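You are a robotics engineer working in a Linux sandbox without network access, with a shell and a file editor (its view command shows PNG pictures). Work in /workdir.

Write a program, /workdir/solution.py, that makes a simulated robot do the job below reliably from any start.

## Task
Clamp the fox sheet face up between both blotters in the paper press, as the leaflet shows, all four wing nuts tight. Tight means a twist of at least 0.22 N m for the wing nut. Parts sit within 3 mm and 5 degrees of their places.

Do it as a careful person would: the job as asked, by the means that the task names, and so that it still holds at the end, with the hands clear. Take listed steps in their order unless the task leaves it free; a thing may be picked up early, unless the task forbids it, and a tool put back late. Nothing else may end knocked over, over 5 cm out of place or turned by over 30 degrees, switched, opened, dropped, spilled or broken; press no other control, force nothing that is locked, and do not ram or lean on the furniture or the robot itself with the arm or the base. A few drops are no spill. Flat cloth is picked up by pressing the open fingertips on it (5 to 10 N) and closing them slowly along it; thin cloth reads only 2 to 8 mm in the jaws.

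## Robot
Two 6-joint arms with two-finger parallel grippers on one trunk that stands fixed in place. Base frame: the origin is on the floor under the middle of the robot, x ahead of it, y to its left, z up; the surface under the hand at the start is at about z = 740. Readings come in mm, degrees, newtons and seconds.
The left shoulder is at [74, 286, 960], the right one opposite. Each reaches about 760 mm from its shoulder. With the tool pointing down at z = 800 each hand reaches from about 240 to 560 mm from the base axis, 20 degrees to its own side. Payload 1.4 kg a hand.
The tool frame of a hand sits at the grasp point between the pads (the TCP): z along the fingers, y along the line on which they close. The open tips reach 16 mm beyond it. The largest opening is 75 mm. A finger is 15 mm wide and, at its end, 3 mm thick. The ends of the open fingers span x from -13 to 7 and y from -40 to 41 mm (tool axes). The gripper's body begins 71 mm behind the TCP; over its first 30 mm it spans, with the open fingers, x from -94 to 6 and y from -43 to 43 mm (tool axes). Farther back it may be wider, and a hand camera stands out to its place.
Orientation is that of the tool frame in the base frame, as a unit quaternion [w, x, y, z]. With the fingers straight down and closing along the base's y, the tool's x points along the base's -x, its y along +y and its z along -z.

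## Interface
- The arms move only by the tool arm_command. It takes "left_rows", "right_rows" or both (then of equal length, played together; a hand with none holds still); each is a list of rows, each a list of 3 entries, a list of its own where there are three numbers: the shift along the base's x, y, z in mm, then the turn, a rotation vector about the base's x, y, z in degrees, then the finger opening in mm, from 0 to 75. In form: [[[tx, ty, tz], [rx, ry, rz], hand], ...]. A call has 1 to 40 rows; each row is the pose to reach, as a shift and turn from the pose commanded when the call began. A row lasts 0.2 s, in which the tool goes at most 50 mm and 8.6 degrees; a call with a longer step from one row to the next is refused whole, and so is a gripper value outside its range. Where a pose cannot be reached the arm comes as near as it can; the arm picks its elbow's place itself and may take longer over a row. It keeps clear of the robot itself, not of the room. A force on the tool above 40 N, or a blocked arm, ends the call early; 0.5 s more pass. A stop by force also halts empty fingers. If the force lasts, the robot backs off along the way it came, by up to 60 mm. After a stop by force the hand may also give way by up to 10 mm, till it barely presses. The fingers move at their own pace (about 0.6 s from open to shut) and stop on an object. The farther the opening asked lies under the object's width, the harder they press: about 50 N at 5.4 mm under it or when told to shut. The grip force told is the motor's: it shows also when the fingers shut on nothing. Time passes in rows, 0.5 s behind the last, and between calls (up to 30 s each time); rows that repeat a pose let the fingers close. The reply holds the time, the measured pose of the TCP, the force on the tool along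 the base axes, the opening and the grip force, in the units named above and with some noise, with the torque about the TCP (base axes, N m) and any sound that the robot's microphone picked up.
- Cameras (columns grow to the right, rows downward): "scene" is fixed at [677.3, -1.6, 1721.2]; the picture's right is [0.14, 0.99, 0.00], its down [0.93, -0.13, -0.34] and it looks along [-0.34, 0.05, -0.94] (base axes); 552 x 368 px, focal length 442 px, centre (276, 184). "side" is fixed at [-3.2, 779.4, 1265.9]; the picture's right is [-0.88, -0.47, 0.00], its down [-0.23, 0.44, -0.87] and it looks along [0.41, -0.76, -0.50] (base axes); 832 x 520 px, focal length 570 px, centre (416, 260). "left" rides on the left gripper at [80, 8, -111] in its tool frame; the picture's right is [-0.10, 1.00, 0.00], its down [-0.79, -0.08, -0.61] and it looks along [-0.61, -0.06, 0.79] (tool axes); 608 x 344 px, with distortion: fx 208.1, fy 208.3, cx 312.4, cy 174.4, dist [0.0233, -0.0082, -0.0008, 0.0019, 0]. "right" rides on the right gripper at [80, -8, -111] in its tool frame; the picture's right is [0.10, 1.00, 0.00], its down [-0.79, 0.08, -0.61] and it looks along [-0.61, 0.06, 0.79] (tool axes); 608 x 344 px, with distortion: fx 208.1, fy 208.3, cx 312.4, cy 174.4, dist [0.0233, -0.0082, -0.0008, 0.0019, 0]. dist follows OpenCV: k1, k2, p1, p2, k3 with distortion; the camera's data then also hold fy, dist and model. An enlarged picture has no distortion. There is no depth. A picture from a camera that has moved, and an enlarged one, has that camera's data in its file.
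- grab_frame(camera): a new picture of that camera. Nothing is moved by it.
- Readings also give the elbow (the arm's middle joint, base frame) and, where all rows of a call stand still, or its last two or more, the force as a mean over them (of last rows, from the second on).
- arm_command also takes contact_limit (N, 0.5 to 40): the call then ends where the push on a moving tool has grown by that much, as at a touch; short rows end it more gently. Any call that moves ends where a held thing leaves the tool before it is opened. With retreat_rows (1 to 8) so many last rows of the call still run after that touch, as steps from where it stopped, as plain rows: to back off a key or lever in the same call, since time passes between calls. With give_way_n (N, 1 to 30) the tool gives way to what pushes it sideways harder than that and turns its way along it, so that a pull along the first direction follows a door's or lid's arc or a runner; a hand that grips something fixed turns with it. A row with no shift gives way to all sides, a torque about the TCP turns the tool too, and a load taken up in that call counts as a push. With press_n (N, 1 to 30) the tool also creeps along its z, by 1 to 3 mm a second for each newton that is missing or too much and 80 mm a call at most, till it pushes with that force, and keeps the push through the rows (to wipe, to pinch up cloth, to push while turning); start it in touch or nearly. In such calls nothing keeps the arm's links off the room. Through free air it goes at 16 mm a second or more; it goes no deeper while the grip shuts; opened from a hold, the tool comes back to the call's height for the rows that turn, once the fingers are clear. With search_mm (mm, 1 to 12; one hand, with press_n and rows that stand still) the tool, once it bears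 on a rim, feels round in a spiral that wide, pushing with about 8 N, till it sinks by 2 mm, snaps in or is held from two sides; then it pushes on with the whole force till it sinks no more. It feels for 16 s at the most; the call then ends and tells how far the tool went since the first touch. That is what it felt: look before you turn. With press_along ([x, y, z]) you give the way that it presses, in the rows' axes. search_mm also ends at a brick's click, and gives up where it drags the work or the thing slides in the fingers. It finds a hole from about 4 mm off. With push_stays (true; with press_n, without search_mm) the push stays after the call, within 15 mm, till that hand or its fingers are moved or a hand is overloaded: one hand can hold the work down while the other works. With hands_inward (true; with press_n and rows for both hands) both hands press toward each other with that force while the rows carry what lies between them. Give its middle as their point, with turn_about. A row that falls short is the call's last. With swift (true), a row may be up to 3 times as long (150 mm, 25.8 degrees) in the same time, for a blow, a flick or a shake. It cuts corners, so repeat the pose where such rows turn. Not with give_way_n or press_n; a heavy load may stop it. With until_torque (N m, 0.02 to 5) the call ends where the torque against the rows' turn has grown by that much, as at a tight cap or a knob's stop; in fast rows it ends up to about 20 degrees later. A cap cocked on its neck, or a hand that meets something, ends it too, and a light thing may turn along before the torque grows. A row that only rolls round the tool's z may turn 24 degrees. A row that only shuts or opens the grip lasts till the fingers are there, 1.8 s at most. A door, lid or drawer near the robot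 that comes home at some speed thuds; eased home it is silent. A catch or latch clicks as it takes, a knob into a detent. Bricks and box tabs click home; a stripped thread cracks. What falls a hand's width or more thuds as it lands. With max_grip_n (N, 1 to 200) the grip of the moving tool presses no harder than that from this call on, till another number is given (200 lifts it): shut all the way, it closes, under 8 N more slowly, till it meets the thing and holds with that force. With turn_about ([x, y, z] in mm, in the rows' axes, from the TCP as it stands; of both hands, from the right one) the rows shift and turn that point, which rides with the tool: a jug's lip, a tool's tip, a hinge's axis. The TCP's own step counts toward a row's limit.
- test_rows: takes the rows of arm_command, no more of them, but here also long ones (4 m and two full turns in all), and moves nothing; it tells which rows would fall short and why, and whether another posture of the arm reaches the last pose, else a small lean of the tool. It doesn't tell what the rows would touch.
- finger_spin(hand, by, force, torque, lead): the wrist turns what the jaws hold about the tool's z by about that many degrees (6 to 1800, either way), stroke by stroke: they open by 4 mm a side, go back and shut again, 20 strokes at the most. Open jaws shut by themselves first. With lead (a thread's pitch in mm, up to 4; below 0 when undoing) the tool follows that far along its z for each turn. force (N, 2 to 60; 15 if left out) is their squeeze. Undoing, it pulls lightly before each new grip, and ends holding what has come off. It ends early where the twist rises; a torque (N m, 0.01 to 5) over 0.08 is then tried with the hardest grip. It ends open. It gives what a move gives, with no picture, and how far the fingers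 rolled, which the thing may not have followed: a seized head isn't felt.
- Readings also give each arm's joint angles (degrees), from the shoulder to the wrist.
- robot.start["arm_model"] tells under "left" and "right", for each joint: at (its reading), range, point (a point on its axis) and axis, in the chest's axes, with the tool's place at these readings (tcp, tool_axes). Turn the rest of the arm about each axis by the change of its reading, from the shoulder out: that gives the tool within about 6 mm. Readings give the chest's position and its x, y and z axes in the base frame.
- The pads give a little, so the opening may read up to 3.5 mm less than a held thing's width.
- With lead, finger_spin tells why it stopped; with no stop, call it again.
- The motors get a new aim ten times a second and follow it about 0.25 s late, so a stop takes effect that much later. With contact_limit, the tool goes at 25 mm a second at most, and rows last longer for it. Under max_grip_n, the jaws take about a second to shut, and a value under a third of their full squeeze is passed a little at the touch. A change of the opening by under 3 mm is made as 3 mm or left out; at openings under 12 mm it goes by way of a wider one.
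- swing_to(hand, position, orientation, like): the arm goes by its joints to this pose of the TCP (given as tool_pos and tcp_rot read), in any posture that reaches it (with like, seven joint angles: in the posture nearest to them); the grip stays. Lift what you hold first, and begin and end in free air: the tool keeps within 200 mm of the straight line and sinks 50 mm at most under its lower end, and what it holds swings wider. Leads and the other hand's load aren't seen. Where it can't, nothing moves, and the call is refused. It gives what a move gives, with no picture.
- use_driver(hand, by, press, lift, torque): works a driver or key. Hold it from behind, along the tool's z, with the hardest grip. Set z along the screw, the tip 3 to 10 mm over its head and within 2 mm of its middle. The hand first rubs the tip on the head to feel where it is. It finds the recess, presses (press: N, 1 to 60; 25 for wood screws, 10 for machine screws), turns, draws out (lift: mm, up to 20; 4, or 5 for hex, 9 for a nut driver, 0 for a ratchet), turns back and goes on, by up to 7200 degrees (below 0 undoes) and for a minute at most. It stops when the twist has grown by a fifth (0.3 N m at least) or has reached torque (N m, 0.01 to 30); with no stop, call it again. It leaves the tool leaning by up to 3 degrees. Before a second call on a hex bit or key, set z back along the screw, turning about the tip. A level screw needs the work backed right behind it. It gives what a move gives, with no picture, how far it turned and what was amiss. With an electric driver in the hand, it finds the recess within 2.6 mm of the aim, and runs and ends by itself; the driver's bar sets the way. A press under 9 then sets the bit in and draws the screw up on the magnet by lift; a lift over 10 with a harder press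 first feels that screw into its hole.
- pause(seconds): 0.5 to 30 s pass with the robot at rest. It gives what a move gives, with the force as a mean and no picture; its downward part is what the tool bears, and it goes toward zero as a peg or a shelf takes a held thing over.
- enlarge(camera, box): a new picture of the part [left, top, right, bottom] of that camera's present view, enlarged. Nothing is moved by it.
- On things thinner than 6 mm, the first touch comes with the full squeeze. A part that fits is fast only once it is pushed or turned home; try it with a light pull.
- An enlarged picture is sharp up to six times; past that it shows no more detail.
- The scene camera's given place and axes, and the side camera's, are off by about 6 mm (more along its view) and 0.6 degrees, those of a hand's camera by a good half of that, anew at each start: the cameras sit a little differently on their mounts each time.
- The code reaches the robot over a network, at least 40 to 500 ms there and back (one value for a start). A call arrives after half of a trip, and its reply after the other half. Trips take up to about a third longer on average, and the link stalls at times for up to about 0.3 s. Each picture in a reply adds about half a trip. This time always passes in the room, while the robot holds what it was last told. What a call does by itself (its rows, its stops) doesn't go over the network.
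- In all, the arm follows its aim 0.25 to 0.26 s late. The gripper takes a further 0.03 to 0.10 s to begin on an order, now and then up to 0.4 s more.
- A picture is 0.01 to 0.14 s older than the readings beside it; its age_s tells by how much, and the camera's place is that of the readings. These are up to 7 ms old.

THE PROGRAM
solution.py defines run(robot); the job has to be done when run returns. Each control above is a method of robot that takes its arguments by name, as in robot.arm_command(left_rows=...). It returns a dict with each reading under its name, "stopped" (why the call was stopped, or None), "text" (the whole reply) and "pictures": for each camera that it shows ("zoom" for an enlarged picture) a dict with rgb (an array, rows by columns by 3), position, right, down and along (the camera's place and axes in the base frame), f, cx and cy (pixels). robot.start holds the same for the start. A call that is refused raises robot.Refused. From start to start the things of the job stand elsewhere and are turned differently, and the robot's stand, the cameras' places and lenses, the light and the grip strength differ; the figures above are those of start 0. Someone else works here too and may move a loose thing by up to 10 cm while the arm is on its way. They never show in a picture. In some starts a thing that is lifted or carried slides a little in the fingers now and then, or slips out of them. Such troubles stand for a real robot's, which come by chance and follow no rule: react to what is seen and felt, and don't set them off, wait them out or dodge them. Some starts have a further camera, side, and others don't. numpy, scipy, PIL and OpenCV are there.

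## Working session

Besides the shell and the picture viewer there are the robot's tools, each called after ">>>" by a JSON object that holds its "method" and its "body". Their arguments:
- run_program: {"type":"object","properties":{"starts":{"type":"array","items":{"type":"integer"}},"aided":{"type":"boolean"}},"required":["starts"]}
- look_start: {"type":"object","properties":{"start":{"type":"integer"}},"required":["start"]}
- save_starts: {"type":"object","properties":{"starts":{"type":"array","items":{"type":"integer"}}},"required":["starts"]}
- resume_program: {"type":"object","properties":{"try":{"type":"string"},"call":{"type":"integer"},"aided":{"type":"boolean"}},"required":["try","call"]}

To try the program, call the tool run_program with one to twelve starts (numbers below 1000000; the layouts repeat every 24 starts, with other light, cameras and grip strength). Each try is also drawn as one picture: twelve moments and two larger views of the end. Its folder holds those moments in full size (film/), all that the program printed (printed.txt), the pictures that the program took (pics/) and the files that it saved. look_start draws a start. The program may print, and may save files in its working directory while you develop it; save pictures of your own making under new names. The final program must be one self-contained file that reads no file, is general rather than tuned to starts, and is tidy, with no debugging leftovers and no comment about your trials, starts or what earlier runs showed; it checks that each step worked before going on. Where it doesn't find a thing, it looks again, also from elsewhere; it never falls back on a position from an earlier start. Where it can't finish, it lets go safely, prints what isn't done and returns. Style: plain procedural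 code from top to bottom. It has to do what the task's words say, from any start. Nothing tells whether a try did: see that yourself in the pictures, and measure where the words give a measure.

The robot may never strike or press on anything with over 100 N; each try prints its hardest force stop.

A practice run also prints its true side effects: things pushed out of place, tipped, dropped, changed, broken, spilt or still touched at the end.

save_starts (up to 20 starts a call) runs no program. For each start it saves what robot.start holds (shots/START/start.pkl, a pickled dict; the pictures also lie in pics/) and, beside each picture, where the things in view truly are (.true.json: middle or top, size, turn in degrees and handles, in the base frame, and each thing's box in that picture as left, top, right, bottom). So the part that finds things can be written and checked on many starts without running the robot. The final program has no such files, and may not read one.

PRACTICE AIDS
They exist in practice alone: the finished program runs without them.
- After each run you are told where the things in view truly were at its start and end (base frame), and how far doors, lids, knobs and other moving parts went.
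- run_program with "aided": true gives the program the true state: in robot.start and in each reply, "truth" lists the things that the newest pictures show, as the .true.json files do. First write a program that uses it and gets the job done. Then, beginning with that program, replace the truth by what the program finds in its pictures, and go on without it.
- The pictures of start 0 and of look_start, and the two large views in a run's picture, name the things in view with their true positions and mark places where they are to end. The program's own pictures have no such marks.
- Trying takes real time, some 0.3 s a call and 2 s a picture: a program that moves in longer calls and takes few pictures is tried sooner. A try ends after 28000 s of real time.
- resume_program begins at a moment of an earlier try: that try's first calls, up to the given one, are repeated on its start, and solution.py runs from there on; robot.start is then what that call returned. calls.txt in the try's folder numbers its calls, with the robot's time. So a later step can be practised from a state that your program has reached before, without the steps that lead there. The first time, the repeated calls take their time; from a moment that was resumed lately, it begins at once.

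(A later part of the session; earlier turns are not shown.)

View /workdir/pics/a.png

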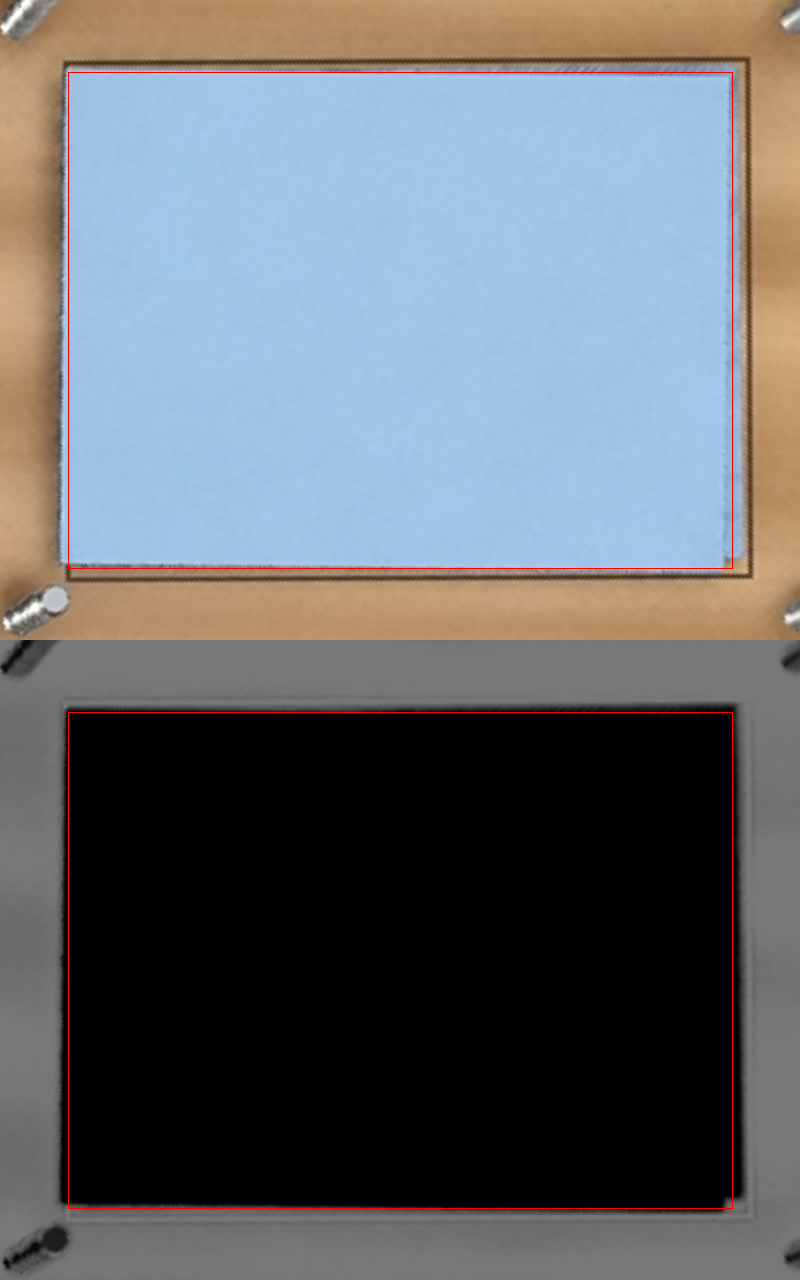

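```bash
cd /workdir && wc -l src/*.py && cat src/h_sheets.py
```

```text
   124 src/a_geom.py
   404 src/b_arm.py
   170 src/c_vis.py
   207 src/d_shapes.py
   107 src/dev.py
   343 src/e_survey.py
    74 src/f_cal.py
    97 src/g_grip.py
   388 src/h_sheets.py
   164 src/i_plate.py
   221 src/j_small.py
   180 src/k_nuts.py
   232 src/l_moving.py
   266 src/m_steps.py
  2977 total
# ---------------------------------------------------------------- sheets

SHEET_OPENING, SHEET_BITE = 26, 28
# Let go at this tilt, a sheet is neither drawn along by the finger nor pushed away by it.
NEUTRAL_TILT = 36
# A sheet is slid with the nearly shut fingers, whose lowest corner presses on it; on wood it needs more force.
SLIDING_OPENING, SLIDING_FORCES, HARDEST_SLIDING = 4, (4.0, 1.5, 1.5), 8.0
SLIDING_CORNERS = np.array(list(itertools.product((6.0, -5.5), (5, -5), [16])))
# The joints that slide it, and the friction of the leaning wrist in degrees.
SLIDING_JOINTS, WRIST_DRAG = [1, 3, 4], 1.6
# How far from its middle, on the mean, a sliding sheet rubs on what lies under it.
RUB_RADIUS = 55


def stack_height(count):
    return sum(2 * sheet.kind.half[2] for sheet in job.sheets[:count])


def sheet_places(index):
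    """The poses in which the sheet may be laid on the base; a blotter may lie either way up."""
    kind = job.sheets[index].kind
    return [job.base @ flat(0, 0, stack_height(index) + kind.half[2], yaw) @ pose(rot(Y, flip), 0 * Z)
            for yaw in (0, 180) for flip in ((0,) if kind is FOX else (0, 180))]


def propped(place, kind, tilt):
    """The sheet with its far edge at its place and its held edge raised."""
    return turned(place, apply(place, -kind.half[1] * Y), unit(np.cross(place[:3, 1], Z)), tilt)


def sheet_grip(kind, side, lean):
    """The tool in the sheet's axes, holding the middle of its top edge."""
    R = np.c_[side * X, side * Z, -Y] @ rot(Y, -lean)
    return pose(R, (kind.half[1] - SHEET_BITE) * Y - R @ (16 * Z))


def easing_down(place, kind, hold, tilt):
    """The opening, and the tool poses, in which the lower finger lets the sheet's edge sink and leaves it."""
    R = (propped(place, kind, tilt) @ inv(hold))[:3, :3]
    width, back, up_finger = 2 * kind.half[1], place[:3, 1], propped(place, kind, tilt)[:3, 1]
    last = np.degrees((15 + 12 * up_finger[2]) / width)
    opening = min(74, 2 * width * np.sin(np.radians(tilt - last - 2)))
    first = tilt - np.degrees(np.arcsin(opening / 2 / width))
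    tip = [0, -np.sign(R[2, 1]) * opening / 2, 16]
    bite = kind.half[1] - apply(inv(hold), 16 * Z)[1]
    edges = [(apply(propped(place, kind, a), kind.half[1] * Y), depth)
             for a, depth in zip(np.linspace(first, last, 4), np.linspace(bite - 6, 12, 4))]
    poses = [pose(R, edge - depth * up_finger - R @ tip) for edge, depth in edges[1:]]
    return opening, poses + [shifted(poses[-1], 22 * back), shifted(poses[-1], 22 * back + 30 * Z)]


def plan_laying(arm, index, grip):
    """The rating, the place and the tilt for each way to lay a sheet that is held so."""
    kind, options = job.sheets[index].kind, []
    skip = [name_of(other) for other in job.sheets[:index + 1]]
    for place in sheet_places(index):
        for tilt in sorted(range(28, 70, 4), key=lambda tilt: abs(tilt - NEUTRAL_TILT)):
            held = propped(place, kind, tilt) @ grip
            opening, poses = easing_down(place, kind, inv(grip), tilt)
            room = room_along(arm, [held, shifted(held, 30 * Z)] + poses)
            if (room > 2 and posture_ok(arm, held, 4, 8, skip)
                    and all(posture_ok(arm, T, opening, 8, skip + ["base"]) for T in poses[2:])):
                options.append((min(room, 8) - abs(tilt - NEUTRAL_TILT), place, tilt))
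                break
    return options


def plan_sheet(index):
    """The arm and the grip that lay this sheet best, with room to spare."""
    sheet, options = job.sheets[index], []
    skip = [name_of(other) for other in job.sheets[:index + 1]]
    for arm, side, lean in itertools.product(job.arms, (1, -1), (-12, 0, 12, 24, 36)):
        grip = sheet_grip(sheet.kind, side, lean)
        room = room_along(arm, [sheet.T @ grip, shifted(sheet.T @ grip, 50 * Z)])
        if room > 2 and posture_ok(arm, sheet.T @ grip, SHEET_OPENING, 6, skip):
            options += [(rating + min(room - 8, 0) - abs(lean) / 4 - 2 * arm.side + whim(), arm, grip)
                        for rating, _, _ in plan_laying(arm, index, grip)]
    if not options:
        raise Trouble("no hand can bring the sheet to the press")
    return max(options, key=lambda o: o[0])[1:]


def take_sheet(arm, sheet, grip):
    above = shifted(sheet.T @ grip, 50 * Z)
    beside = shifted(above, 55 * sheet.T[:3, 2])
    travel(arm, beside if posture_ok(arm, beside, SHEET_OPENING, 10) else above, SHEET_OPENING)
    view = hand_view(arm, apply(sheet.T, sheet.kind.body[0]), 15)
    view.screens.append(apply(sheet.T, block((56, 18), 0, 12) - (sheet.kind.half[1] - 9) * Y))
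    guesses = [shifted(sheet.T, aside * sheet.T[:3, 2]) for aside in (0, 5, -5, 10, -10)]
    T, found = best_fit(view, sheet.kind, guesses, 5, [6, 6, 2, 1, 0.7, 3])
    show("sheet", view, between(sheet.T, T), found)  # DEV
    if found < 0.4:
        raise Trouble("a sheet is not where it was seen")
    sheet.T = T
    checked(glide(arm, shifted(T @ grip, 50 * Z), shifted(T @ grip, 38 * Z)))
    settle(arm, shifted(T @ grip, 38 * Z), 2.5)
    checked(glide(arm, T @ grip, speed=10))
    settle(arm, T @ grip, 1.2)
    take_hold(arm, sheet, 2 * sheet.kind.half[2])
    checked(rise(arm, 50, 12))


def see_held_sheet(arm):
    """Measures how the sheet lies in the hand; along its line of sight the camera tells little."""
    sheet, expected = arm.held, tool_pose(arm) @ arm.hold
    view = scene_view(apply(expected, sheet.kind.body[0]), 25)
    guesses = [expected @ flat(0, slid, 0) for slid in (0, -8, -16)]
    T, found = best_fit(view, sheet.kind, guesses, 6, [5, 5, 0.02, 1, 1, 3])
    show("held", view, between(expected, T), found)  # DEV
    if found < 0.45:
        raise Trouble("the sheet is not in the hand as it was")
    sight = unit(T[:3, 3] - view.T[:3, 3])
    off_plane = (T[:3, 3] - expected[:3, 3]) @ expected[:3, 2]
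    carry(arm, inv(tool_pose(arm)) @ shifted(T, -0.7 * sight * off_plane / (sight @ expected[:3, 2])))


def check_base(arm):
    """Makes sure with the fixed camera that the base, as far as it shows, still stands where it did."""
    view = scene_view(apply(job.base, corners(PRESS)), 15)
    view.screens += [apply(tool_pose(arm) @ arm.hold, piece) for piece in arm.held.kind.body]
    rim = make_kind(BASE.body, woody, any_edge, 8, BASE.marks)
    T, found = fit(view, job.base, rim, [3, 3, 0.02, 0.02, 0.02, 1], [8, 5, 3])
    show("base", view, between(job.base, T), found)  # DEV
    if found < 0.25 or np.linalg.norm(between(job.base, T)) > 3.5:
        raise Trouble("the base is not where it was")


def lay_sheet(arm, index):
    """Holds the sheet's far edge just over its line, lets the near edge down and draws the finger out."""
    sheet, options = arm.held, plan_laying(arm, index, inv(arm.hold))
    if not options:
        raise Trouble("the hand cannot lay the sheet as it holds it")
    _, place, tilt = max(options, key=lambda o: o[0])
    log("PLAN", arm.name, tilt, inv(arm.hold)[:3, 2])  # DEV
    wanted = propped(place, sheet.kind, tilt)
    travel(arm, shifted(wanted, 30 * Z) @ inv(arm.hold))
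    see_held_sheet(arm)
    check_base(arm)
    T = shifted(wanted, 11 * Z) @ inv(arm.hold)
    checked(glide(arm, T, speed=10))
    settle(arm, T, 1.2, 3)
    see_held_sheet(arm)
    checked(glide(arm, shifted(wanted, 2.5 * Z) @ inv(arm.hold), speed=4))
    log("touch", between(wanted, tool_pose(arm) @ arm.hold), arm.force)  # DEV
    opening, poses = easing_down(place, sheet.kind, arm.hold, tilt)
    let_go(arm, opening, "laid")
    sheet.T = place
    checked(glide(arm, *poses, speed=10))
    park(arm)


def rough_offset(view, index):
    """About where a laid blotter is, by the blue that it shows; blue over the lower one's margin tells nothing."""
    image, shown = top_down(view, BASE_Z)
    if index:
        lower, fox = (box_distance(sheet.T, (*sheet.kind.half[:2], 99), map_points(BASE_Z)) for sheet in job.sheets[:2])
        shown &= (lower > 1) | (fox < -1)
    yaws, near = heading(job.base[:3, 0]) + np.arange(-24, 25, 2), np.linalg.norm(MAP - job.base[:2, 3], axis=2) < 80
    for T in rectangles((2 * bluish(image) - 1) * shown, BLOTTER.half[:2], BASE_Z, yaws, near, 1):
        T = inv(job.base) @ T
        return np.r_[T[:2, 3], heading(T[:3, 0])]
    raise Trouble("a sheet is not on the base")


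def without_wood(view):
    """The view with the base's wood, its shades and its outline evenly light, and with what is blue dark."""
    wood = sample(view.image, project(view, apply(job.base, along_sides(corners(np.subtract(PRESS, 6)), 20)[0])))
    blue = view.image[..., 2:] - view.image[..., :1] * np.percentile(wood[:, 2] / (wood[:, 0] + 1), 35)
    return SimpleNamespace(**{**vars(view), "image": np.clip(120 - blue, 0, 120).repeat(3, 2).astype("f4")})


def see_laid(index, afresh):
    """Measures a laid sheet's offset from its place (shift and turn in the base's axes); tells whether it was seen.

    The upper blotter shows a clear edge only where it juts over the lower one, elsewhere a faint shade.
    """
    sheet = job.sheets[index]
    level = job.base @ flat(0, 0, stack_height(index + 1) - sheet.kind.half[2])
    view = scene_view(apply(level, corners(sheet.kind.half)), 35)
    reach = 24 if afresh and sheet.kind is FOX else 7
    if afresh and sheet.kind is BLOTTER:
        sheet.offset = rough_offset(view, index)
        log("rough", sheet.offset)  # DEV
    P, D = along_sides(corners(sheet.kind.half), 30)
    normals = np.cross(D, Z)
    levers = np.c_[normals[:, :2], np.radians(np.cross(P, normals)[:, 2])]
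    shown = in_sight(view, apply(level, P)) & uncovered(view.T[:3, 3], apply(level, P), view.screens, 4)

    def seen(view, rule):
        expected, span = level @ flat(*sheet.offset[:2], 0, sheet.offset[2]), reach * pixels_per_mm(view, level)
        spots, _, strength = find_edges(view, expected, P, D, rule, span)
        job.last_fit = view, spots, strength * shown, strength * shown  # DEV
        jut = ((apply(inv(level), back_project(view, spots, level[2, 3])) - P) * normals).sum(1)
        return jut, strength * shown / max(shown.sum(), 40)

    clear_jut, clear = seen(view, blue_outside) if sheet.kind is FOX else seen(without_wood(view), dark_inside)
    faint_jut, faint = seen(view, shaded_outside) if index == 2 else (0, 0 * clear)
    beneath = levers @ job.sheets[0].offset if index == 2 else -99
    best = sheet.offset
    for step, count in ((1, reach), (0.15, 8)):
        shifts = np.arange(-count, count + 1) * step
        trials = best + np.array(list(itertools.product(shifts, shifts, np.arange(-8, 9) * step * 0.6)))
        juts = trials @ levers.T
        score = (np.exp(-((np.maximum(juts, beneath) - clear_jut) / (0.6 + step)) ** 2 / 2) @ clear
                 + (np.exp(-((juts - faint_jut) / (0.6 + step)) ** 2 / 2) * (juts < beneath - 1)) @ faint / 2)
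        best = trials[np.argmax(score - 0.002 * np.linalg.norm(trials - sheet.offset, axis=1))]
    show("laid", view, index, best, score.max(), shown.sum())  # DEV
    if score.max() > 0.3:
        sheet.offset, sheet.T = best, level @ flat(*best[:2], 0, best[2])
    return score.max() > 0.3


def sheet_offset(index):
    if not see_laid(index, True):
        raise Trouble("a sheet is not on the base")
    return job.sheets[index].offset


def amiss(offset):
    """The shift of a sheet with this offset, and as much of its turn, in radians, as is worth correcting."""
    return offset * [1, 1, 0], np.radians(offset[2] - np.clip(offset[2], -1.5, 1.5))


def way_home(offset, spot):
    """The shift that takes a spot of a sheet with this offset to where the spot belongs."""
    shift, turn = amiss(offset)
    return -shift - turn * np.cross(Z, spot)


def left_askew(offset, spot):
    """How many mm the sheet is still out of place, by its turn about the spot, when that spot is drawn home."""
    shift, turn = amiss(offset)
    return abs(RUB_RADIUS ** 2 * turn - np.cross(spot, shift)[2]) / np.hypot(RUB_RADIUS, np.linalg.norm(spot))


def touching_corner(R):
    """From the TCP to the lowest point of the nearly shut fingers."""
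    points = SLIDING_CORNERS @ R.T
    return points[points[:, 2] < points[:, 2].min() + 1].mean(0)


def sliding_step(arm, q, corner, shift):
    """The change of the sliding joints that shifts the touching corner so."""
    step = np.zeros(6)
    step[SLIDING_JOINTS] = np.linalg.solve(levers(arm, q + arm.errors[:6], corner)[SLIDING_JOINTS].T, shift)
    return step


def sliding_room(arm, q, skip):
    """The room that the hand has to spare in this posture, with a wide berth for the studs."""
    T = true_pose(arm, q)
    others = [name for name in obstacles() if not name.startswith("stud")]
    return min(room_for(arm, T, SLIDING_OPENING, skip, lift=25), clearance(tool_balls(T, SLIDING_OPENING), others) - 9)


def sliding_poses(sheet, spot):
    """The rating, the arm and the tool pose of each way to put the fingertips on the spot.

    The hand leans far over, so that the soft wrist keeps the touch light, with its camera to one side.
    """
    skip = [name_of(other) for other in job.sheets if other.state == "laid"]
    outline = apply(sheet.T, along_sides(corners(sheet.kind.half), 8)[0])
    point, shift = apply(sheet.T, spot + sheet.kind.half[2] * Z), job.base[:3, :3] @ way_home(sheet.offset, spot)
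    for arm, lean, turn in itertools.product(job.arms, (28, 34, 40, 46, 52), (-105, -92, -80, 80, 92, 105)):
        outward = unit((point - arm.root) * [1, 1, 0])
        R = rot(np.cross(outward, Z), lean) @ pointing_down(heading(outward) + turn)
        corner = touching_corner(R)
        T = pose(R, point - corner)
        q, room = joints_for(arm, T)
        if room > 4:
            end = q + sliding_step(arm, q, corner, unit(shift) * min(np.linalg.norm(shift) + 4, 16))
            room = min(sliding_room(arm, q, skip), sliding_room(arm, end, skip))
        if room > 0 and joints_for(arm, T)[1] > 4:
            shown = uncovered(job.scene_pose[:3, 3], outline, arm_bodies(arm, q), 4).reshape(2, 2, -1)
            slope = np.degrees(np.arcsin(unit(levers(arm, q, corner)[3])[2]))
            yield (min(room, 10) - abs(abs(slope) - 38) / 2 + 2 * shown.sum((0, 2)).min()
                   - 3 * max(0, outward @ unit(shift)) + (point - sheet.T[:3, 3]) @ shift / 150 + whim(), arm, T)


def plan_sliding(sheet):
    """The spot, the arm and the tool pose with which a laid sheet is best drawn to its place."""
    spots = np.array(list(itertools.product((-50, -25, 0, 25, 50), (-34, -17, 0, 17, 34), [0])), float)
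    options, tried = [], 0
    for spot in sorted(spots, key=lambda spot: left_askew(sheet.offset, spot)):
        poses = list(sliding_poses(sheet, spot))
        options += [(rating - 7 * max(0.7, left_askew(sheet.offset, spot)), spot, arm, T) for rating, arm, T in poses]
        tried += bool(poses)
        if tried == 8:
            break
    if not options:
        raise Trouble("no hand can reach a sheet that is out of place")
    return max(options, key=lambda o: o[0])[1:]


def bearing(arm, q):
    """The joint command under which the tool at q bears its burden and no joint is urged on."""
    return q + arm.sag - SOFTNESS * load_torques(arm, q)


def touch_lightly(arm):
    """Swings the fingertips down by the wrist until they rest on something."""
    arm.burden = 1.5 * Z
    for _ in range(14):
        before = tool_pose(arm)[2, 3]
        checked(send(arm, joint_rows(arm, [bearing(arm, arm.q) + WRIST_DRAG * np.eye(6)[3]], 3)))
        if before - tool_pose(arm)[2, 3] < 0.8:
            return
    raise Trouble("the fingertips did not get down on the sheet")


def draw_home(arm, index, spot, corner):
    """Draws the sheet under the fingertips step by step, and presses harder where it does not follow them."""
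    sheet, each, goal = job.sheets[index], np.arange(6), arm.q.copy()
    leads = np.outer([0, 1, -1], FRICTION_BAND)
    leads[:, 3] = WRIST_DRAG, WRIST_DRAG, 0
    fingertip, slipped, least = tool_pose(arm)[:3, :3].T @ corner, 0 * Z, 1.5
    arm.burden = SLIDING_FORCES[index] * Z
    for _ in range(20):
        home = job.base[:3, :3] @ way_home(sheet.offset, spot)
        near_edge = (np.abs(spot + slipped @ sheet.T[:3, :3]) > sheet.kind.half - 10)[:2].any()
        if np.linalg.norm(home) < 0.7 or np.linalg.norm(slipped) > 20 or near_edge:
            break
        step = sliding_step(arm, arm.q, corner, unit(home) * np.clip(0.8 * np.linalg.norm(home), least, 5))
        way = (np.sign(step) * (np.abs(step) > [1, 0.06, 1, 0.2, 0.1, 1])).astype(int)
        goal[SLIDING_JOINTS] = (arm.q + step)[SLIDING_JOINTS]
        tip_was, spot_was = apply(tool_pose(arm), fingertip), apply(sheet.T, spot)
        q0 = arm.q  # DEV
        checked(send(arm, joint_rows(arm, [bearing(arm, goal) + leads[way, each]], 2)))
        leads[way, each] += 0.6 * (goal - arm.q) * np.abs(way) * (each != 3)
        if not see_laid(index, False):
            break
        followed = apply(sheet.T, spot) - spot_was
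        slip = (apply(tool_pose(arm), fingertip) - tip_was - followed) * [1, 1, 0]
        slipped, least = slipped + slip, 1.5 * (np.linalg.norm(followed) < 0.3)
        if slip @ unit(home) > 1.2 and np.linalg.norm(slipped) > 3:
            arm.burden = min(1.4 * arm.burden[2], HARDEST_SLIDING) * Z
        outward = unit((tool_pose(arm)[:3, 3] - arm.root) * [1, 1, 0])  # DEV
        log("  drag", np.array([home @ outward, np.cross(outward, home)[2]]), "want", step[SLIDING_JOINTS], "got", (arm.q - q0)[:5], "e", (inverse(arm, arm.command)[0] - arm.q)[SLIDING_JOINTS], "slip", np.array([slip @ outward, np.cross(outward, slip)[2]]), arm.burden[2])  # DEV
    log("slid", sheet.offset, np.linalg.norm(slipped), arm.burden[2])  # DEV


def slide_sheet(index):
    """Rests the fingertips on a laid sheet and draws it toward its place under the fixed camera."""
    sheet = job.sheets[index]
    spot, arm, T = plan_sliding(sheet)
    q, corner = joints_for(arm, T)[0], touching_corner(T[:3, :3])
    log("slide with", arm.name, spot[:2], left_askew(sheet.offset, spot), T[:3, 2], q, sheet.offset)  # DEV
    lift = np.eye(6)[3] / levers(arm, q, corner)[3, 2]
    travel(arm, shifted(true_pose(arm, q + 10 * lift), 15 * Z), SLIDING_OPENING)
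    checked(glide(arm, true_pose(arm, q + 10 * lift), speed=8))
    touch_lightly(arm)
    log("touched", between(T, tool_pose(arm)), arm.q - q)  # DEV
    if see_laid(index, False):
        draw_home(arm, index, spot, corner)
    checked(send(arm, joint_rows(arm, [bearing(arm, arm.q)], 4)))
    arm.burden = 0 * Z
    checked(send(arm, joint_rows(arm, [bearing(arm, arm.q + 12 * lift)], 4)))
    checked(rise(arm, 25, 8))
    park(arm)


def true_up(index):
    """Measures a laid sheet and slides it to its place where that is needed."""
    for shift, turn in ((1.2, 2.5), (1.2, 2.8), (1.2, 3), (1.5, 3), (1.5, 3.2), (1.8, 3.4), (2.1, 3.6), (2.4, 3.8)):
        offset = sheet_offset(index)
        if np.hypot(*offset[:2]) < shift and abs(offset[2]) < turn:
            return
        slide_sheet(index)
        rel("blotter", "fox sheet")  # DEV
    raise Trouble("a sheet could not be brought to its place")


def stack_sheets():
    for index, sheet in enumerate(job.sheets):
        if sheet.state == "racked":
            arm, grip = plan_sheet(index)
            take_sheet(arm, sheet, grip)
        if sheet.state == "held":
            lay_sheet(holder_of(sheet), index)
            rel("blotter", "fox sheet"); snapshot("laid%d" % index)  # DEV
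        if index == job.stacked:
            true_up(index)
            if index == 1:
                see_laid(0, False)
            job.stacked += 1
    rel("blotter", "fox sheet"); snapshot("sheets")  # DEV
```

```bash
cd /workdir && cat src/a_geom.py src/b_arm.py
```

```text
"""Loads the paper press: blotter, fox sheet, blotter, plate, washers, wing nuts.

Lengths are in mm and angles in degrees. A pose is a 4 x 4 matrix. The fixed camera finds
the parts; each arm is calibrated against the outline on the press base, and its hand
camera guides every grasp and every insertion.
"""
import itertools
import re
from types import SimpleNamespace

import cv2
import numpy as np
from scipy.optimize import least_squares
from scipy.spatial.transform import Rotation

X, Y, Z = np.eye(3)
FLIP = np.diag([-1.0, 1.0, -1.0])

# Heights; the board's top is taken as the datum and the arms are calibrated to it.
TABLE_Z, BOARD_Z, BASE_Z = 740.0, 748.0, 770.5

# Half sizes and other dimensions of the parts.
BOARD, TRUNK = (160.0, 395.0), (177.0, 300.0, 850.0)
PRESS = (118.0, 95.0)
OUTLINE = (85.7, 64.9)
STUDS = np.array([[98.0, 75, 0], [-98, 75, 0], [-98, -75, 0], [98, -75, 0]])
STUD_HEIGHT = 34.5
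PLATE_THICK = 12.0
HANDLE, HANDLE_TOP = (50.0, 11.0), 38.0

job = SimpleNamespace()


class Trouble(Exception):
    """A step did not work."""


# ---------------------------------------------------------------- geometry

def rot(axis, degrees):
    return cv2.Rodrigues(np.radians(degrees) * np.asarray(axis, float))[0]


def turn_of(R):
    return Rotation.from_matrix(R).as_rotvec(degrees=True)


def unit(v):
    v = np.asarray(v, float)
    return v / (np.linalg.norm(v, axis=-1, keepdims=True) + 1e-12)


def pose(R, p):
    T = np.eye(4)
    T[:3, :3], T[:3, 3] = R, p
    return T


def flat(x, y, z, yaw=0.0):
    return pose(rot(Z, yaw), [x, y, z])


def inv(T):
    return pose(T[:3, :3].T, -T[:3, :3].T @ T[:3, 3])


def apply(T, P):
    return np.asarray(P, float) @ T[:3, :3].T + T[:3, 3]


def shifted(T, d):
    return pose(T[:3, :3], T[:3, 3] + d)


def twisted(T, d):
    """T shifted by d[:3] and turned about its own origin by the rotation vector d[3:]."""
    return pose(rot(d[3:], 1) @ T[:3, :3], T[:3, 3] + d[:3])


def turned(T, point, axis, degrees):
    R = rot(axis, degrees)
    return pose(R @ T[:3, :3], point + R @ (T[:3, 3] - point))


def between(A, B):
    """The twist that takes pose A to pose B."""
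    return np.r_[B[:3, 3] - A[:3, 3], turn_of(B[:3, :3] @ A[:3, :3].T)]


def heading(v):
    return np.degrees(np.arctan2(v[1], v[0]))


def wrap(degrees, period=360):
    return (degrees + period / 2) % period - period / 2


def tilt_of(T):
    return np.degrees(np.arccos(np.clip(T[2, 2], -1, 1)))


def levelled(T, z):
    return flat(T[0, 3], T[1, 3], z, heading(T[:3, 0]))


def pointing_down(yaw=0.0, lean=0.0):
    """Fingers down, the camera behind them as seen along yaw, the tips leaning ahead."""
    return rot(Z, yaw) @ rot(Y, -lean) @ FLIP


def ramp(x, low, high):
    return np.clip((x - low) / (high - low), 0, 1)


def box_distance(T, half, P):
    d = np.abs(apply(inv(T), P)) - half
    return np.linalg.norm(np.maximum(d, 0), axis=-1) + np.minimum(d.max(-1), 0)


def box_points(half, step):
    axes = [np.linspace(-h, h, int(2 * h / step) + 2) if h > 1.5 else [0.0] for h in half]
    return np.array(list(itertools.product(*axes)))


# ---------------------------------------------------------------- arm model

JOINT_RANGE = np.array([[-148, 148], [-88, 118], [-88, 85], [-178, -2], [-88, 88], [-118, 118.0]])
UPPER_ARM, FOREARM, WRIST, HAND = 264.0, np.array([245.0, 0, 60]), 74.0, np.array([44.0, 0, 166.3])
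FRICTION_BAND = np.array([0.19, 0.7, 0.45, 0.35, 0.34, 0.34])
GEAR_PLAY = 0.15
SOFTNESS = np.array([0.8, 0.8, 0.8, 5.7, 5.7, 5.7])
# Spread of the arm's errors: joint zeros, sag, place of the arm, mount of its camera.
ERROR_SPREAD = np.array([1, 1, 2, 3, 3, 2, 0.01, 0.1, 0.3, 0.5, 0.4, 0.01,
                         15, 15, 15, 4, 4, 4, 0.4, 0.4, 0.4])


def chain(arm, q):
    """Points on the joint axes, the axes and the tool pose for joint angles q."""
    R1 = rot(Z, q[0])
    R2, R3, R4 = (R1 @ rot(Y, pitch) for pitch in np.cumsum(q[1:4]))
    R5 = R4 @ rot(X, q[4])
    R6 = R5 @ rot(Z, q[5]) @ FLIP
    steps = [arm.root, R1 @ [20, 0, 0], R2[:, 2] * UPPER_ARM, R3 @ FOREARM, -R4[:, 2] * WRIST, 0 * Z]
    points = np.cumsum(steps, axis=0)
    axes = np.array([Z, R1[:, 1], R1[:, 1], R1[:, 1], R4[:, 0], R5[:, 2]])
    return points, axes, pose(R6, points[5] + R6 @ HAND)


def forward(arm, q):
    return chain(arm, q)[2]


def levers(arm, q, point=0 * Z):
    """For each joint, how far a degree moves the point that lies at this offset from the TCP."""
    points, axes, T = chain(arm, q)
    return np.radians(np.cross(axes, T[:3, 3] + point - points))


def inverse(arm, T):
    """Joint angles for a tool pose, and how many mm the arm is short of full stretch."""
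    wrist = T[:3, 3] - T[:3, :3] @ HAND - arm.root
    pan = heading(wrist)
    M = rot(Z, -pan) @ T[:3, :3] @ FLIP
    pitch, side, roll = np.degrees([np.arctan2(M[0, 2], M[2, 2]), np.arcsin(np.clip(-M[1, 2], -1, 1)),
                                    np.arctan2(M[1, 0], M[1, 1])])
    v = rot(Z, -pan) @ wrist - [20, 0, 0] + rot(Y, pitch)[:, 2] * WRIST
    span, fore = np.hypot(v[0], v[2]), np.linalg.norm(FOREARM)
    bend = np.arccos(np.clip((span ** 2 - UPPER_ARM ** 2 - fore ** 2) / (2 * UPPER_ARM * fore), -1, 1))
    lift = np.degrees(np.arctan2(v[0], v[2]) - np.arctan2(fore * np.sin(bend), UPPER_ARM + fore * np.cos(bend)))
    elbow = np.degrees(bend - np.arctan2(FOREARM[0], FOREARM[2]))
    return np.array([pan, lift, elbow, pitch - lift - elbow, side, roll]), UPPER_ARM + fore - span


def gravity_torques(arm, q):
    points, axes, T = chain(arm, q)
    masses = [(1, 1.4, points[1:3].mean(0)), (2, 1.0, points[2:4].mean(0)), (4, 0.9, points[4]),
              (5, 0.7, points[4] + 85 * T[:3, 2])]
    torques = np.zeros(6)
    for joint, kg, centre in masses:
        torques[:joint + 1] += (np.cross(centre - points, -0.00981 * kg * Z) * axes).sum(1)[:joint + 1]
    return torques - [0, 7, 4, 0, 0, 0]


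def load_torques(arm, q):
    """The joint torques from the burden, the force that is expected on the tool."""
    return np.degrees(levers(arm, q)) @ arm.burden / 1000 if arm.burden.any() else np.zeros(6)


def joint_errors(arm, q):
    return arm.errors[:6] + arm.errors[6:12] * (gravity_torques(arm, q) + load_torques(arm, q))


def true_pose(arm, q, play=0.0):
    return shifted(forward(arm, q + joint_errors(arm, q) + play * np.eye(6)[0]), arm.errors[12:15])


def joints_for(arm, T):
    """Joint readings that truly put the tool at T, and the room left to the arm's limits."""
    q, spare = inverse(arm, shifted(T, -arm.errors[12:15]))
    q = q - joint_errors(arm, q - arm.errors[:6])
    room = np.minimum(q - JOINT_RANGE[:, 0], JOINT_RANGE[:, 1] - q).min() - 1.5
    return q, min(room, spare - 3, (q[2] + 64) / 2)


def tool_pose(arm):
    return true_pose(arm, arm.q, arm.play)


def camera_mount(arm):
    return twisted(arm.mount, arm.errors[15:])


def read_pose(reading, name):
    w, x, y, z = reading[name + "_tcp_rot"]
    return pose(Rotation.from_quat([x, y, z, w]).as_matrix(), reading[name + "_tool_pos"])


def read_joints(arm, reading):
    """The joint angles, from their own readings and the finer one of the tool's position."""
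    signs = [-arm.side, 1, 1, 1, arm.side, arm.side]
    q = (np.delete(reading[arm.name + "_joint angles"], 2) - [0, 0, 90, 90, 90, 0]) * signs
    L = levers(arm, q)
    return q + L @ np.linalg.solve(L.T @ L + 4 * np.eye(3), reading[arm.name + "_tool_pos"] - forward(arm, q)[:3, 3])


def make_arm(name):
    start = job.robot.start
    first_axis = start["arm_model"][name]["point"][0]
    T = read_pose(start, name)
    arm = SimpleNamespace(name=name, side=1 if name == "left" else -1, command=T, errors=np.zeros(21),
                          root=np.add(start["chest position"], [first_axis[0], first_axis[1], 0]),
                          mount=inv(T) @ camera_pose(start["pictures"][name]), play=0.0,
                          opening=75.0, held=None, hold=None, load=None, burden=0 * Z, sag=np.zeros(6),
                          adrift=False, calibrated=False)
    arm.q = read_joints(arm, start)
    return arm


def note(reply):
    """Takes over the readings of a reply."""
    for arm in job.arms:
        if arm.name + "_tool_pos" in reply:
            q = read_joints(arm, reply)
            arm.play = np.clip(arm.play - (q[0] - arm.q[0]), -GEAR_PLAY, GEAR_PLAY)
            arm.q, arm.angles = q, list(reply[arm.name + "_joint angles"])
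            arm.gap = reply[arm.name + "_finger_gap"]
            arm.force = np.array(reply.get(arm.name + "_mean force", reply[arm.name + "_wrist_force"]))
            arm.torque = np.array(reply[arm.name + "_wrist_torque"])
    return reply


# ---------------------------------------------------------------- clearance

def hand_balls(opening):
    """Balls (x, y, z, radius) that fill the hand, in tool axes."""
    finger = [(4, 1.5, 14, 2), (-3, 1.5, 14, 2), (3, 2.5, 5, 3), (-11, 2.5, 4, 3), (2, 3.5, -6, 4),
              (-19, 3.5, -6, 4), (0, 6, -20, 6), (-16, 6, -20, 6), (-32, 5, -20, 6), (-4, 10, -38, 10),
              (-26, 10, -38, 10), (-48, 9, -40, 9), (-6, 16, -57, 12), (-34, 16, -57, 12),
              (-62, 16, -57, 12), (-86, 16, -57, 11)]
    balls = [(x, s * (y + opening / 2), z, r) for x, y, z, r in finger for s in (1, -1)]
    balls += [(x, y, -78, 12) for x in (-5, -32, -60, -86) for y in (-32, 0, 32)]
    balls += [(-44, 0, z, 31) for z in (-105, -135)] + [(-44, 0, -170, 40), (-84, 0, -100, 16)]
    balls += [(x, 0, -124, 10) for x in (10, 35, 60)] + [(87, 0, -121, 20)]
    return np.array(balls, float)


def tool_balls(T, opening, load=None):
    balls = hand_balls(opening)
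    if load is not None:
        balls = np.vstack([balls, load])
    return np.c_[apply(T, balls[:, :3]), balls[:, 3]]


def arm_balls(arm, q, opening, load=None):
    points, axes, T = chain(arm, q + arm.errors[:6])
    links = [points[2] + f * (points[3] - points[2]) for f in (0, 0.25, 0.5, 0.75, 1)]
    links += [points[4] + 45 * axes[4], points[1:3].mean(0)]
    balls = np.vstack([np.c_[links, np.full(len(links), 42.0)], tool_balls(T, opening, load)])
    return balls + np.r_[arm.errors[12:15], 0]


def clearances(balls, skip=()):
    """For each thing of the room, the least distance to it from the balls."""
    return np.array([(box_distance(T, half, balls[..., :3]) - balls[..., 3]).min(-1)
                     for name, (T, half) in obstacles().items() if not name.startswith(tuple(skip))])


def clearance(balls, skip=()):
    return clearances(balls, skip).min()


def arms_apart(arm, balls):
    other = job.arms[arm is job.arms[0]]
    theirs = arm_balls(other, other.q, other.opening, other.load)[::2]
    ours = balls.reshape(-1, 4)[::3]
    return (np.linalg.norm(ours[:, None, :3] - theirs[:, :3], axis=2) - ours[:, 3:] - theirs[:, 3]).min()


def posture_ok(arm, T, opening, margin, skip=(), load=None):
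    q, room = joints_for(arm, T)
    return room > 0 and clearance(arm_balls(arm, q, opening, load), skip) > margin


def leg_clear(arm, qa, qb, margin):
    """Whether the joints can go straight from qa to qb; less room is asked to things close to the ends."""
    for degrees in (12, 1.5):
        steps = int(np.abs((qb - qa) * [1.5, 1.5, 1.2, 1, 1, 0.6]).max() / degrees) + 2
        balls = np.array([arm_balls(arm, q, arm.opening, arm.load) for q in np.linspace(qa, qb, steps)])
        room = clearances(balls)
        if (room.min(1) < np.minimum(margin, room[:, [0, -1]].min(1) - 1)).any() or arms_apart(arm, balls) < 25:
            return False
    return True


def plan(arm, goal, margin=22):
    """Joint waypoints from the present posture to the goal that keep clear of the room."""
    def raised(q, height, back):
        T = true_pose(arm, q)
        inward = unit((arm.root - T[:3, 3]) * [1, 1, 0])
        high = joints_for(arm, shifted(T, height * Z + back * inward))[0]
        return np.clip(high, JOINT_RANGE[:, 0] + [4, 4, 26, 4, 4, 4], JOINT_RANGE[:, 1] - 4)

    lifts = [(0, 0), (35, 0), (80, 10), (140, 30), (210, 60)]
    pairs = sorted(itertools.product(lifts, lifts), key=lambda p: p[0][0] + p[1][0])
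    routes = [[raised(arm.q, *a)] * (a[0] > 0) + [raised(goal, *b)] * (b[0] > 0) for a, b in pairs]
    for a, b in pairs:
        first, last = raised(arm.q, *a), raised(goal, *b)
        for folded in ([5, -5, -85], [-10, 0, -75]):
            middle = (first + last) / 2
            middle[1:4] = folded
            routes.append([first, middle, last])
    known = {}
    ends = clearances(np.array([arm_balls(arm, q, arm.opening, arm.load) for q in (arm.q, goal)]))
    for route in routes:
        points = [arm.q] + route + [goal]
        room = clearances(np.array([arm_balls(arm, q, arm.opening, arm.load) for q in points]))
        if (room.min(1) < np.minimum(margin, ends.min(1) - 1)).any():
            continue
        for qa, qb in zip(points, points[1:]):
            key = (qa.tobytes(), qb.tobytes())
            if key not in known:
                known[key] = leg_clear(arm, qa, qb, margin)
            if not known[key]:
                break
        else:
            return points[1:]
    if margin > 8:
        return plan(arm, goal, margin / 2)
    raise Trouble("no clear way for the %s arm" % arm.name)


# ---------------------------------------------------------------- motion

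def send(arm, commands, opening=None, **options):
    """Plays commanded tool poses as rows and returns the last reply."""
    if opening is not None:
        arm.opening = float(np.clip(opening, 0, 75))
    for first in range(0, len(commands), 40):
        part = commands[first:first + 40]
        steps = [between(arm.command, T) for T in part]
        rows = [[d[:3].tolist(), d[3:].tolist(), arm.opening] for d in steps]
        reply = note(job.robot.arm_command(**{arm.name + "_rows": rows}, **options))
        record(arm, [arm.command] + part, options)  # DEV
        arm.command = part[-1]
        if reply["stopped"]:
            arm.command, arm.adrift = forward(arm, arm.q), True
            break
        short = re.search(r"out of reach.*?row (\d+)", reply["text"])
        if short:
            arm.command, arm.adrift = part[min(int(short[1]), len(part)) - 1], True
            break
    return reply


def joint_rows(arm, waypoints, speed, start=None):
    """Commanded poses along joint waypoints at up to speed mm a row, eased at both ends."""
    points = [inverse(arm, arm.command)[0] if start is None else start] + list(waypoints)
    fine = [points[0]]
    for qa, qb in zip(points, points[1:]):
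        count = int(np.abs(qb - qa).max() / 2) + 1
        fine += [qa + (qb - qa) * (i + 1) / count for i in range(count)]
    poses = [forward(arm, q) for q in fine]
    steps = np.array([between(A, B) for A, B in zip(poses, poses[1:])])
    cost = np.maximum(np.linalg.norm(steps[:, :3], axis=1) / speed,
                      np.linalg.norm(steps[:, 3:], axis=1) / min(8.0, speed / 3))
    along = np.r_[0, np.cumsum(cost + 1e-9)]
    count = int(along[-1]) + 1
    pace = np.r_[0.5, np.ones(count - 1), 0.5] if count > 2 else np.ones(count)
    marks = np.cumsum(pace) / pace.sum() * along[-1]
    return [forward(arm, np.array([np.interp(m, along, joint) for joint in np.transpose(fine)])) for m in marks]


def against_friction(arm, goal, start):
    """The joint command that ends at the goal readings although the joints drag."""
    command = goal + arm.sag + FRICTION_BAND * np.clip((goal - start) / 0.12, -1, 1) - SOFTNESS * load_torques(arm, goal)
    return np.clip(command, JOINT_RANGE[:, 0] + 0.3, JOINT_RANGE[:, 1] - 0.3)


def goal_joints(arm, T):
    q, room = joints_for(arm, T)
    if room < -30:
        raise Trouble("out of the %s arm's reach" % arm.name)
    q[0] -= np.clip(arm.play - 3 * (q[0] - arm.play - arm.q[0]), -GEAR_PLAY, GEAR_PLAY)
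    return q


def checked(reply):
    if reply["stopped"]:
        raise Trouble("the arm was stopped: " + reply["stopped"])
    return reply


def regain(arm):
    """Sets the commanded pose anew, in free air: it drifts over many calls, and is lost where one ends early."""
    T = forward(arm, against_friction(arm, arm.q, arm.q))
    x, y, z, w = Rotation.from_matrix(T[:3, :3]).as_quat()
    try:
        note(job.robot.swing_to(hand=arm.name, position=T[:3, 3].tolist(), orientation=[w, x, y, z], like=arm.angles))
    except job.robot.Refused as refusal:  # DEV
        return log("REGAIN refused", refusal)  # DEV
    except job.robot.Refused:
        return
    log("regain", arm.name, arm.adrift, between(T, forward(arm, arm.q)))  # DEV
    arm.command, arm.adrift = T, False


def travel_joints(arm, goal, speed=46):
    """Goes to a posture in free air by a clear way, slowing down at its corners."""
    regain(arm)
    route, rows = plan(arm, goal), []
    route = [against_friction(arm, end, start) for start, end in zip([arm.q] + route, route)]
    for start, end in zip([None] + route, route):
        rows += joint_rows(arm, [end], speed, start)
    return checked(send(arm, rows))


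def travel(arm, T, opening=None, speed=46):
    """Takes the tool to a pose in free air, with the other arm folded away."""
    if opening is not None and abs(opening - arm.opening) > 2:
        arm.opening = opening
    park(job.arms[arm is job.arms[0]])
    return travel_joints(arm, goal_joints(arm, T), speed)


def glide_route(arm, poses):
    """Joint commands that take the tool along straight lines through the poses."""
    route, here, q = [], tool_pose(arm), arm.q
    for T in poses:
        d = between(here, T)
        count = int(max(np.linalg.norm(d[:3]) / 8, np.linalg.norm(d[3:]) / 4)) + 1
        for i in range(count):
            goal = goal_joints(arm, twisted(here, d * (i + 1) / count))
            route.append(against_friction(arm, goal, q))
            q = goal
        here = T
    return route


def glide(arm, *poses, opening=None, speed=20, **options):
    return send(arm, joint_rows(arm, glide_route(arm, poses), speed), opening, **options)


def wrist_step(arm, shift):
    """The change of the wrist's joints that shifts the tool so in the level."""
    L = levers(arm, arm.q + arm.errors[:6], 10 * tool_pose(arm)[:3, 2])[3:5, :2]
    return np.r_[0, 0, 0, np.linalg.solve(L @ L.T + 0.3 * np.eye(2), L @ shift), 0]


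def settle(arm, T, within=0.8, tries=6):
    """Corrects the command until the readings put the tool at T; the wrist takes up the last bit."""
    for _ in range(tries):
        if arm.adrift:
            regain(arm)
        off = between(tool_pose(arm), T)
        aside, close = np.hypot(*off[:2]), abs(off[2]) < 1 + within and np.linalg.norm(off[3:]) < 1.4
        if close and aside < within:
            return
        goal = goal_joints(arm, T)
        if close and aside < 3:
            goal = arm.q + wrist_step(arm, off[:2])
        moving = np.abs(goal - arm.q) > 0.05
        command = np.where(moving, against_friction(arm, goal, arm.q), inverse(arm, arm.command)[0])
        checked(send(arm, joint_rows(arm, [command], 20)))
        limit = 0.4 + np.linalg.norm(arm.burden) / 3
        arm.sag = np.clip(arm.sag + 0.3 * (goal - arm.q) * moving, -limit, limit)
    log("settle gave up", between(tool_pose(arm), T))  # DEV


def trim(arm, miss):
    """Takes up with the wrist alone the level miss that the function tells; the other joints rest in their friction."""
    leads, each = np.outer([0, 0.3, -0.3], np.ones(6)), np.arange(6)
    for _ in range(8):
        log("trim", miss())  # DEV
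        step = -wrist_step(arm, miss())
        way = (np.sign(step) * (np.abs(step) > [1, 1, 1, 0.11, 0.14, 1])).astype(int)
        if not way.any():
            return
        goal = arm.q + step * np.abs(way)
        checked(send(arm, [forward(arm, goal + leads[way, each] - SOFTNESS * load_torques(arm, goal))] * 2))
        leads[way, each] += 0.7 * (goal - arm.q) * np.abs(way)


def dip(arm, depth):
    """Lowers the tool by the shoulder alone, which keeps it on a known arc however the joints stick."""
    turn = FRICTION_BAND[1] - depth / levers(arm, arm.q + arm.errors[:6])[1, 2]
    rest = arm.q - SOFTNESS * load_torques(arm, arm.q)
    return checked(send(arm, [forward(arm, rest + np.eye(6)[1] * a) for a in np.linspace(0, turn, int(depth / 2.5) + 3)]))


def dip_way(arm):
    """How the tool moves for each mm that it dips."""
    way = levers(arm, arm.q + arm.errors[:6])[1]
    return -way / way[2]


def fingers(arm, opening, force=200):
    """Opens or shuts the fingers and returns the gap."""
    send(arm, [arm.command], opening, max_grip_n=force)
    return arm.gap


def park(arm):
    """Folds the arm away to its own side, out of the fixed camera's view of the board."""
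    goal = np.array([85 * arm.side, -5, 5, -20, 0, 0.0])
    if np.abs(goal - arm.q).max() > 5:
        travel_joints(arm, goal)
```

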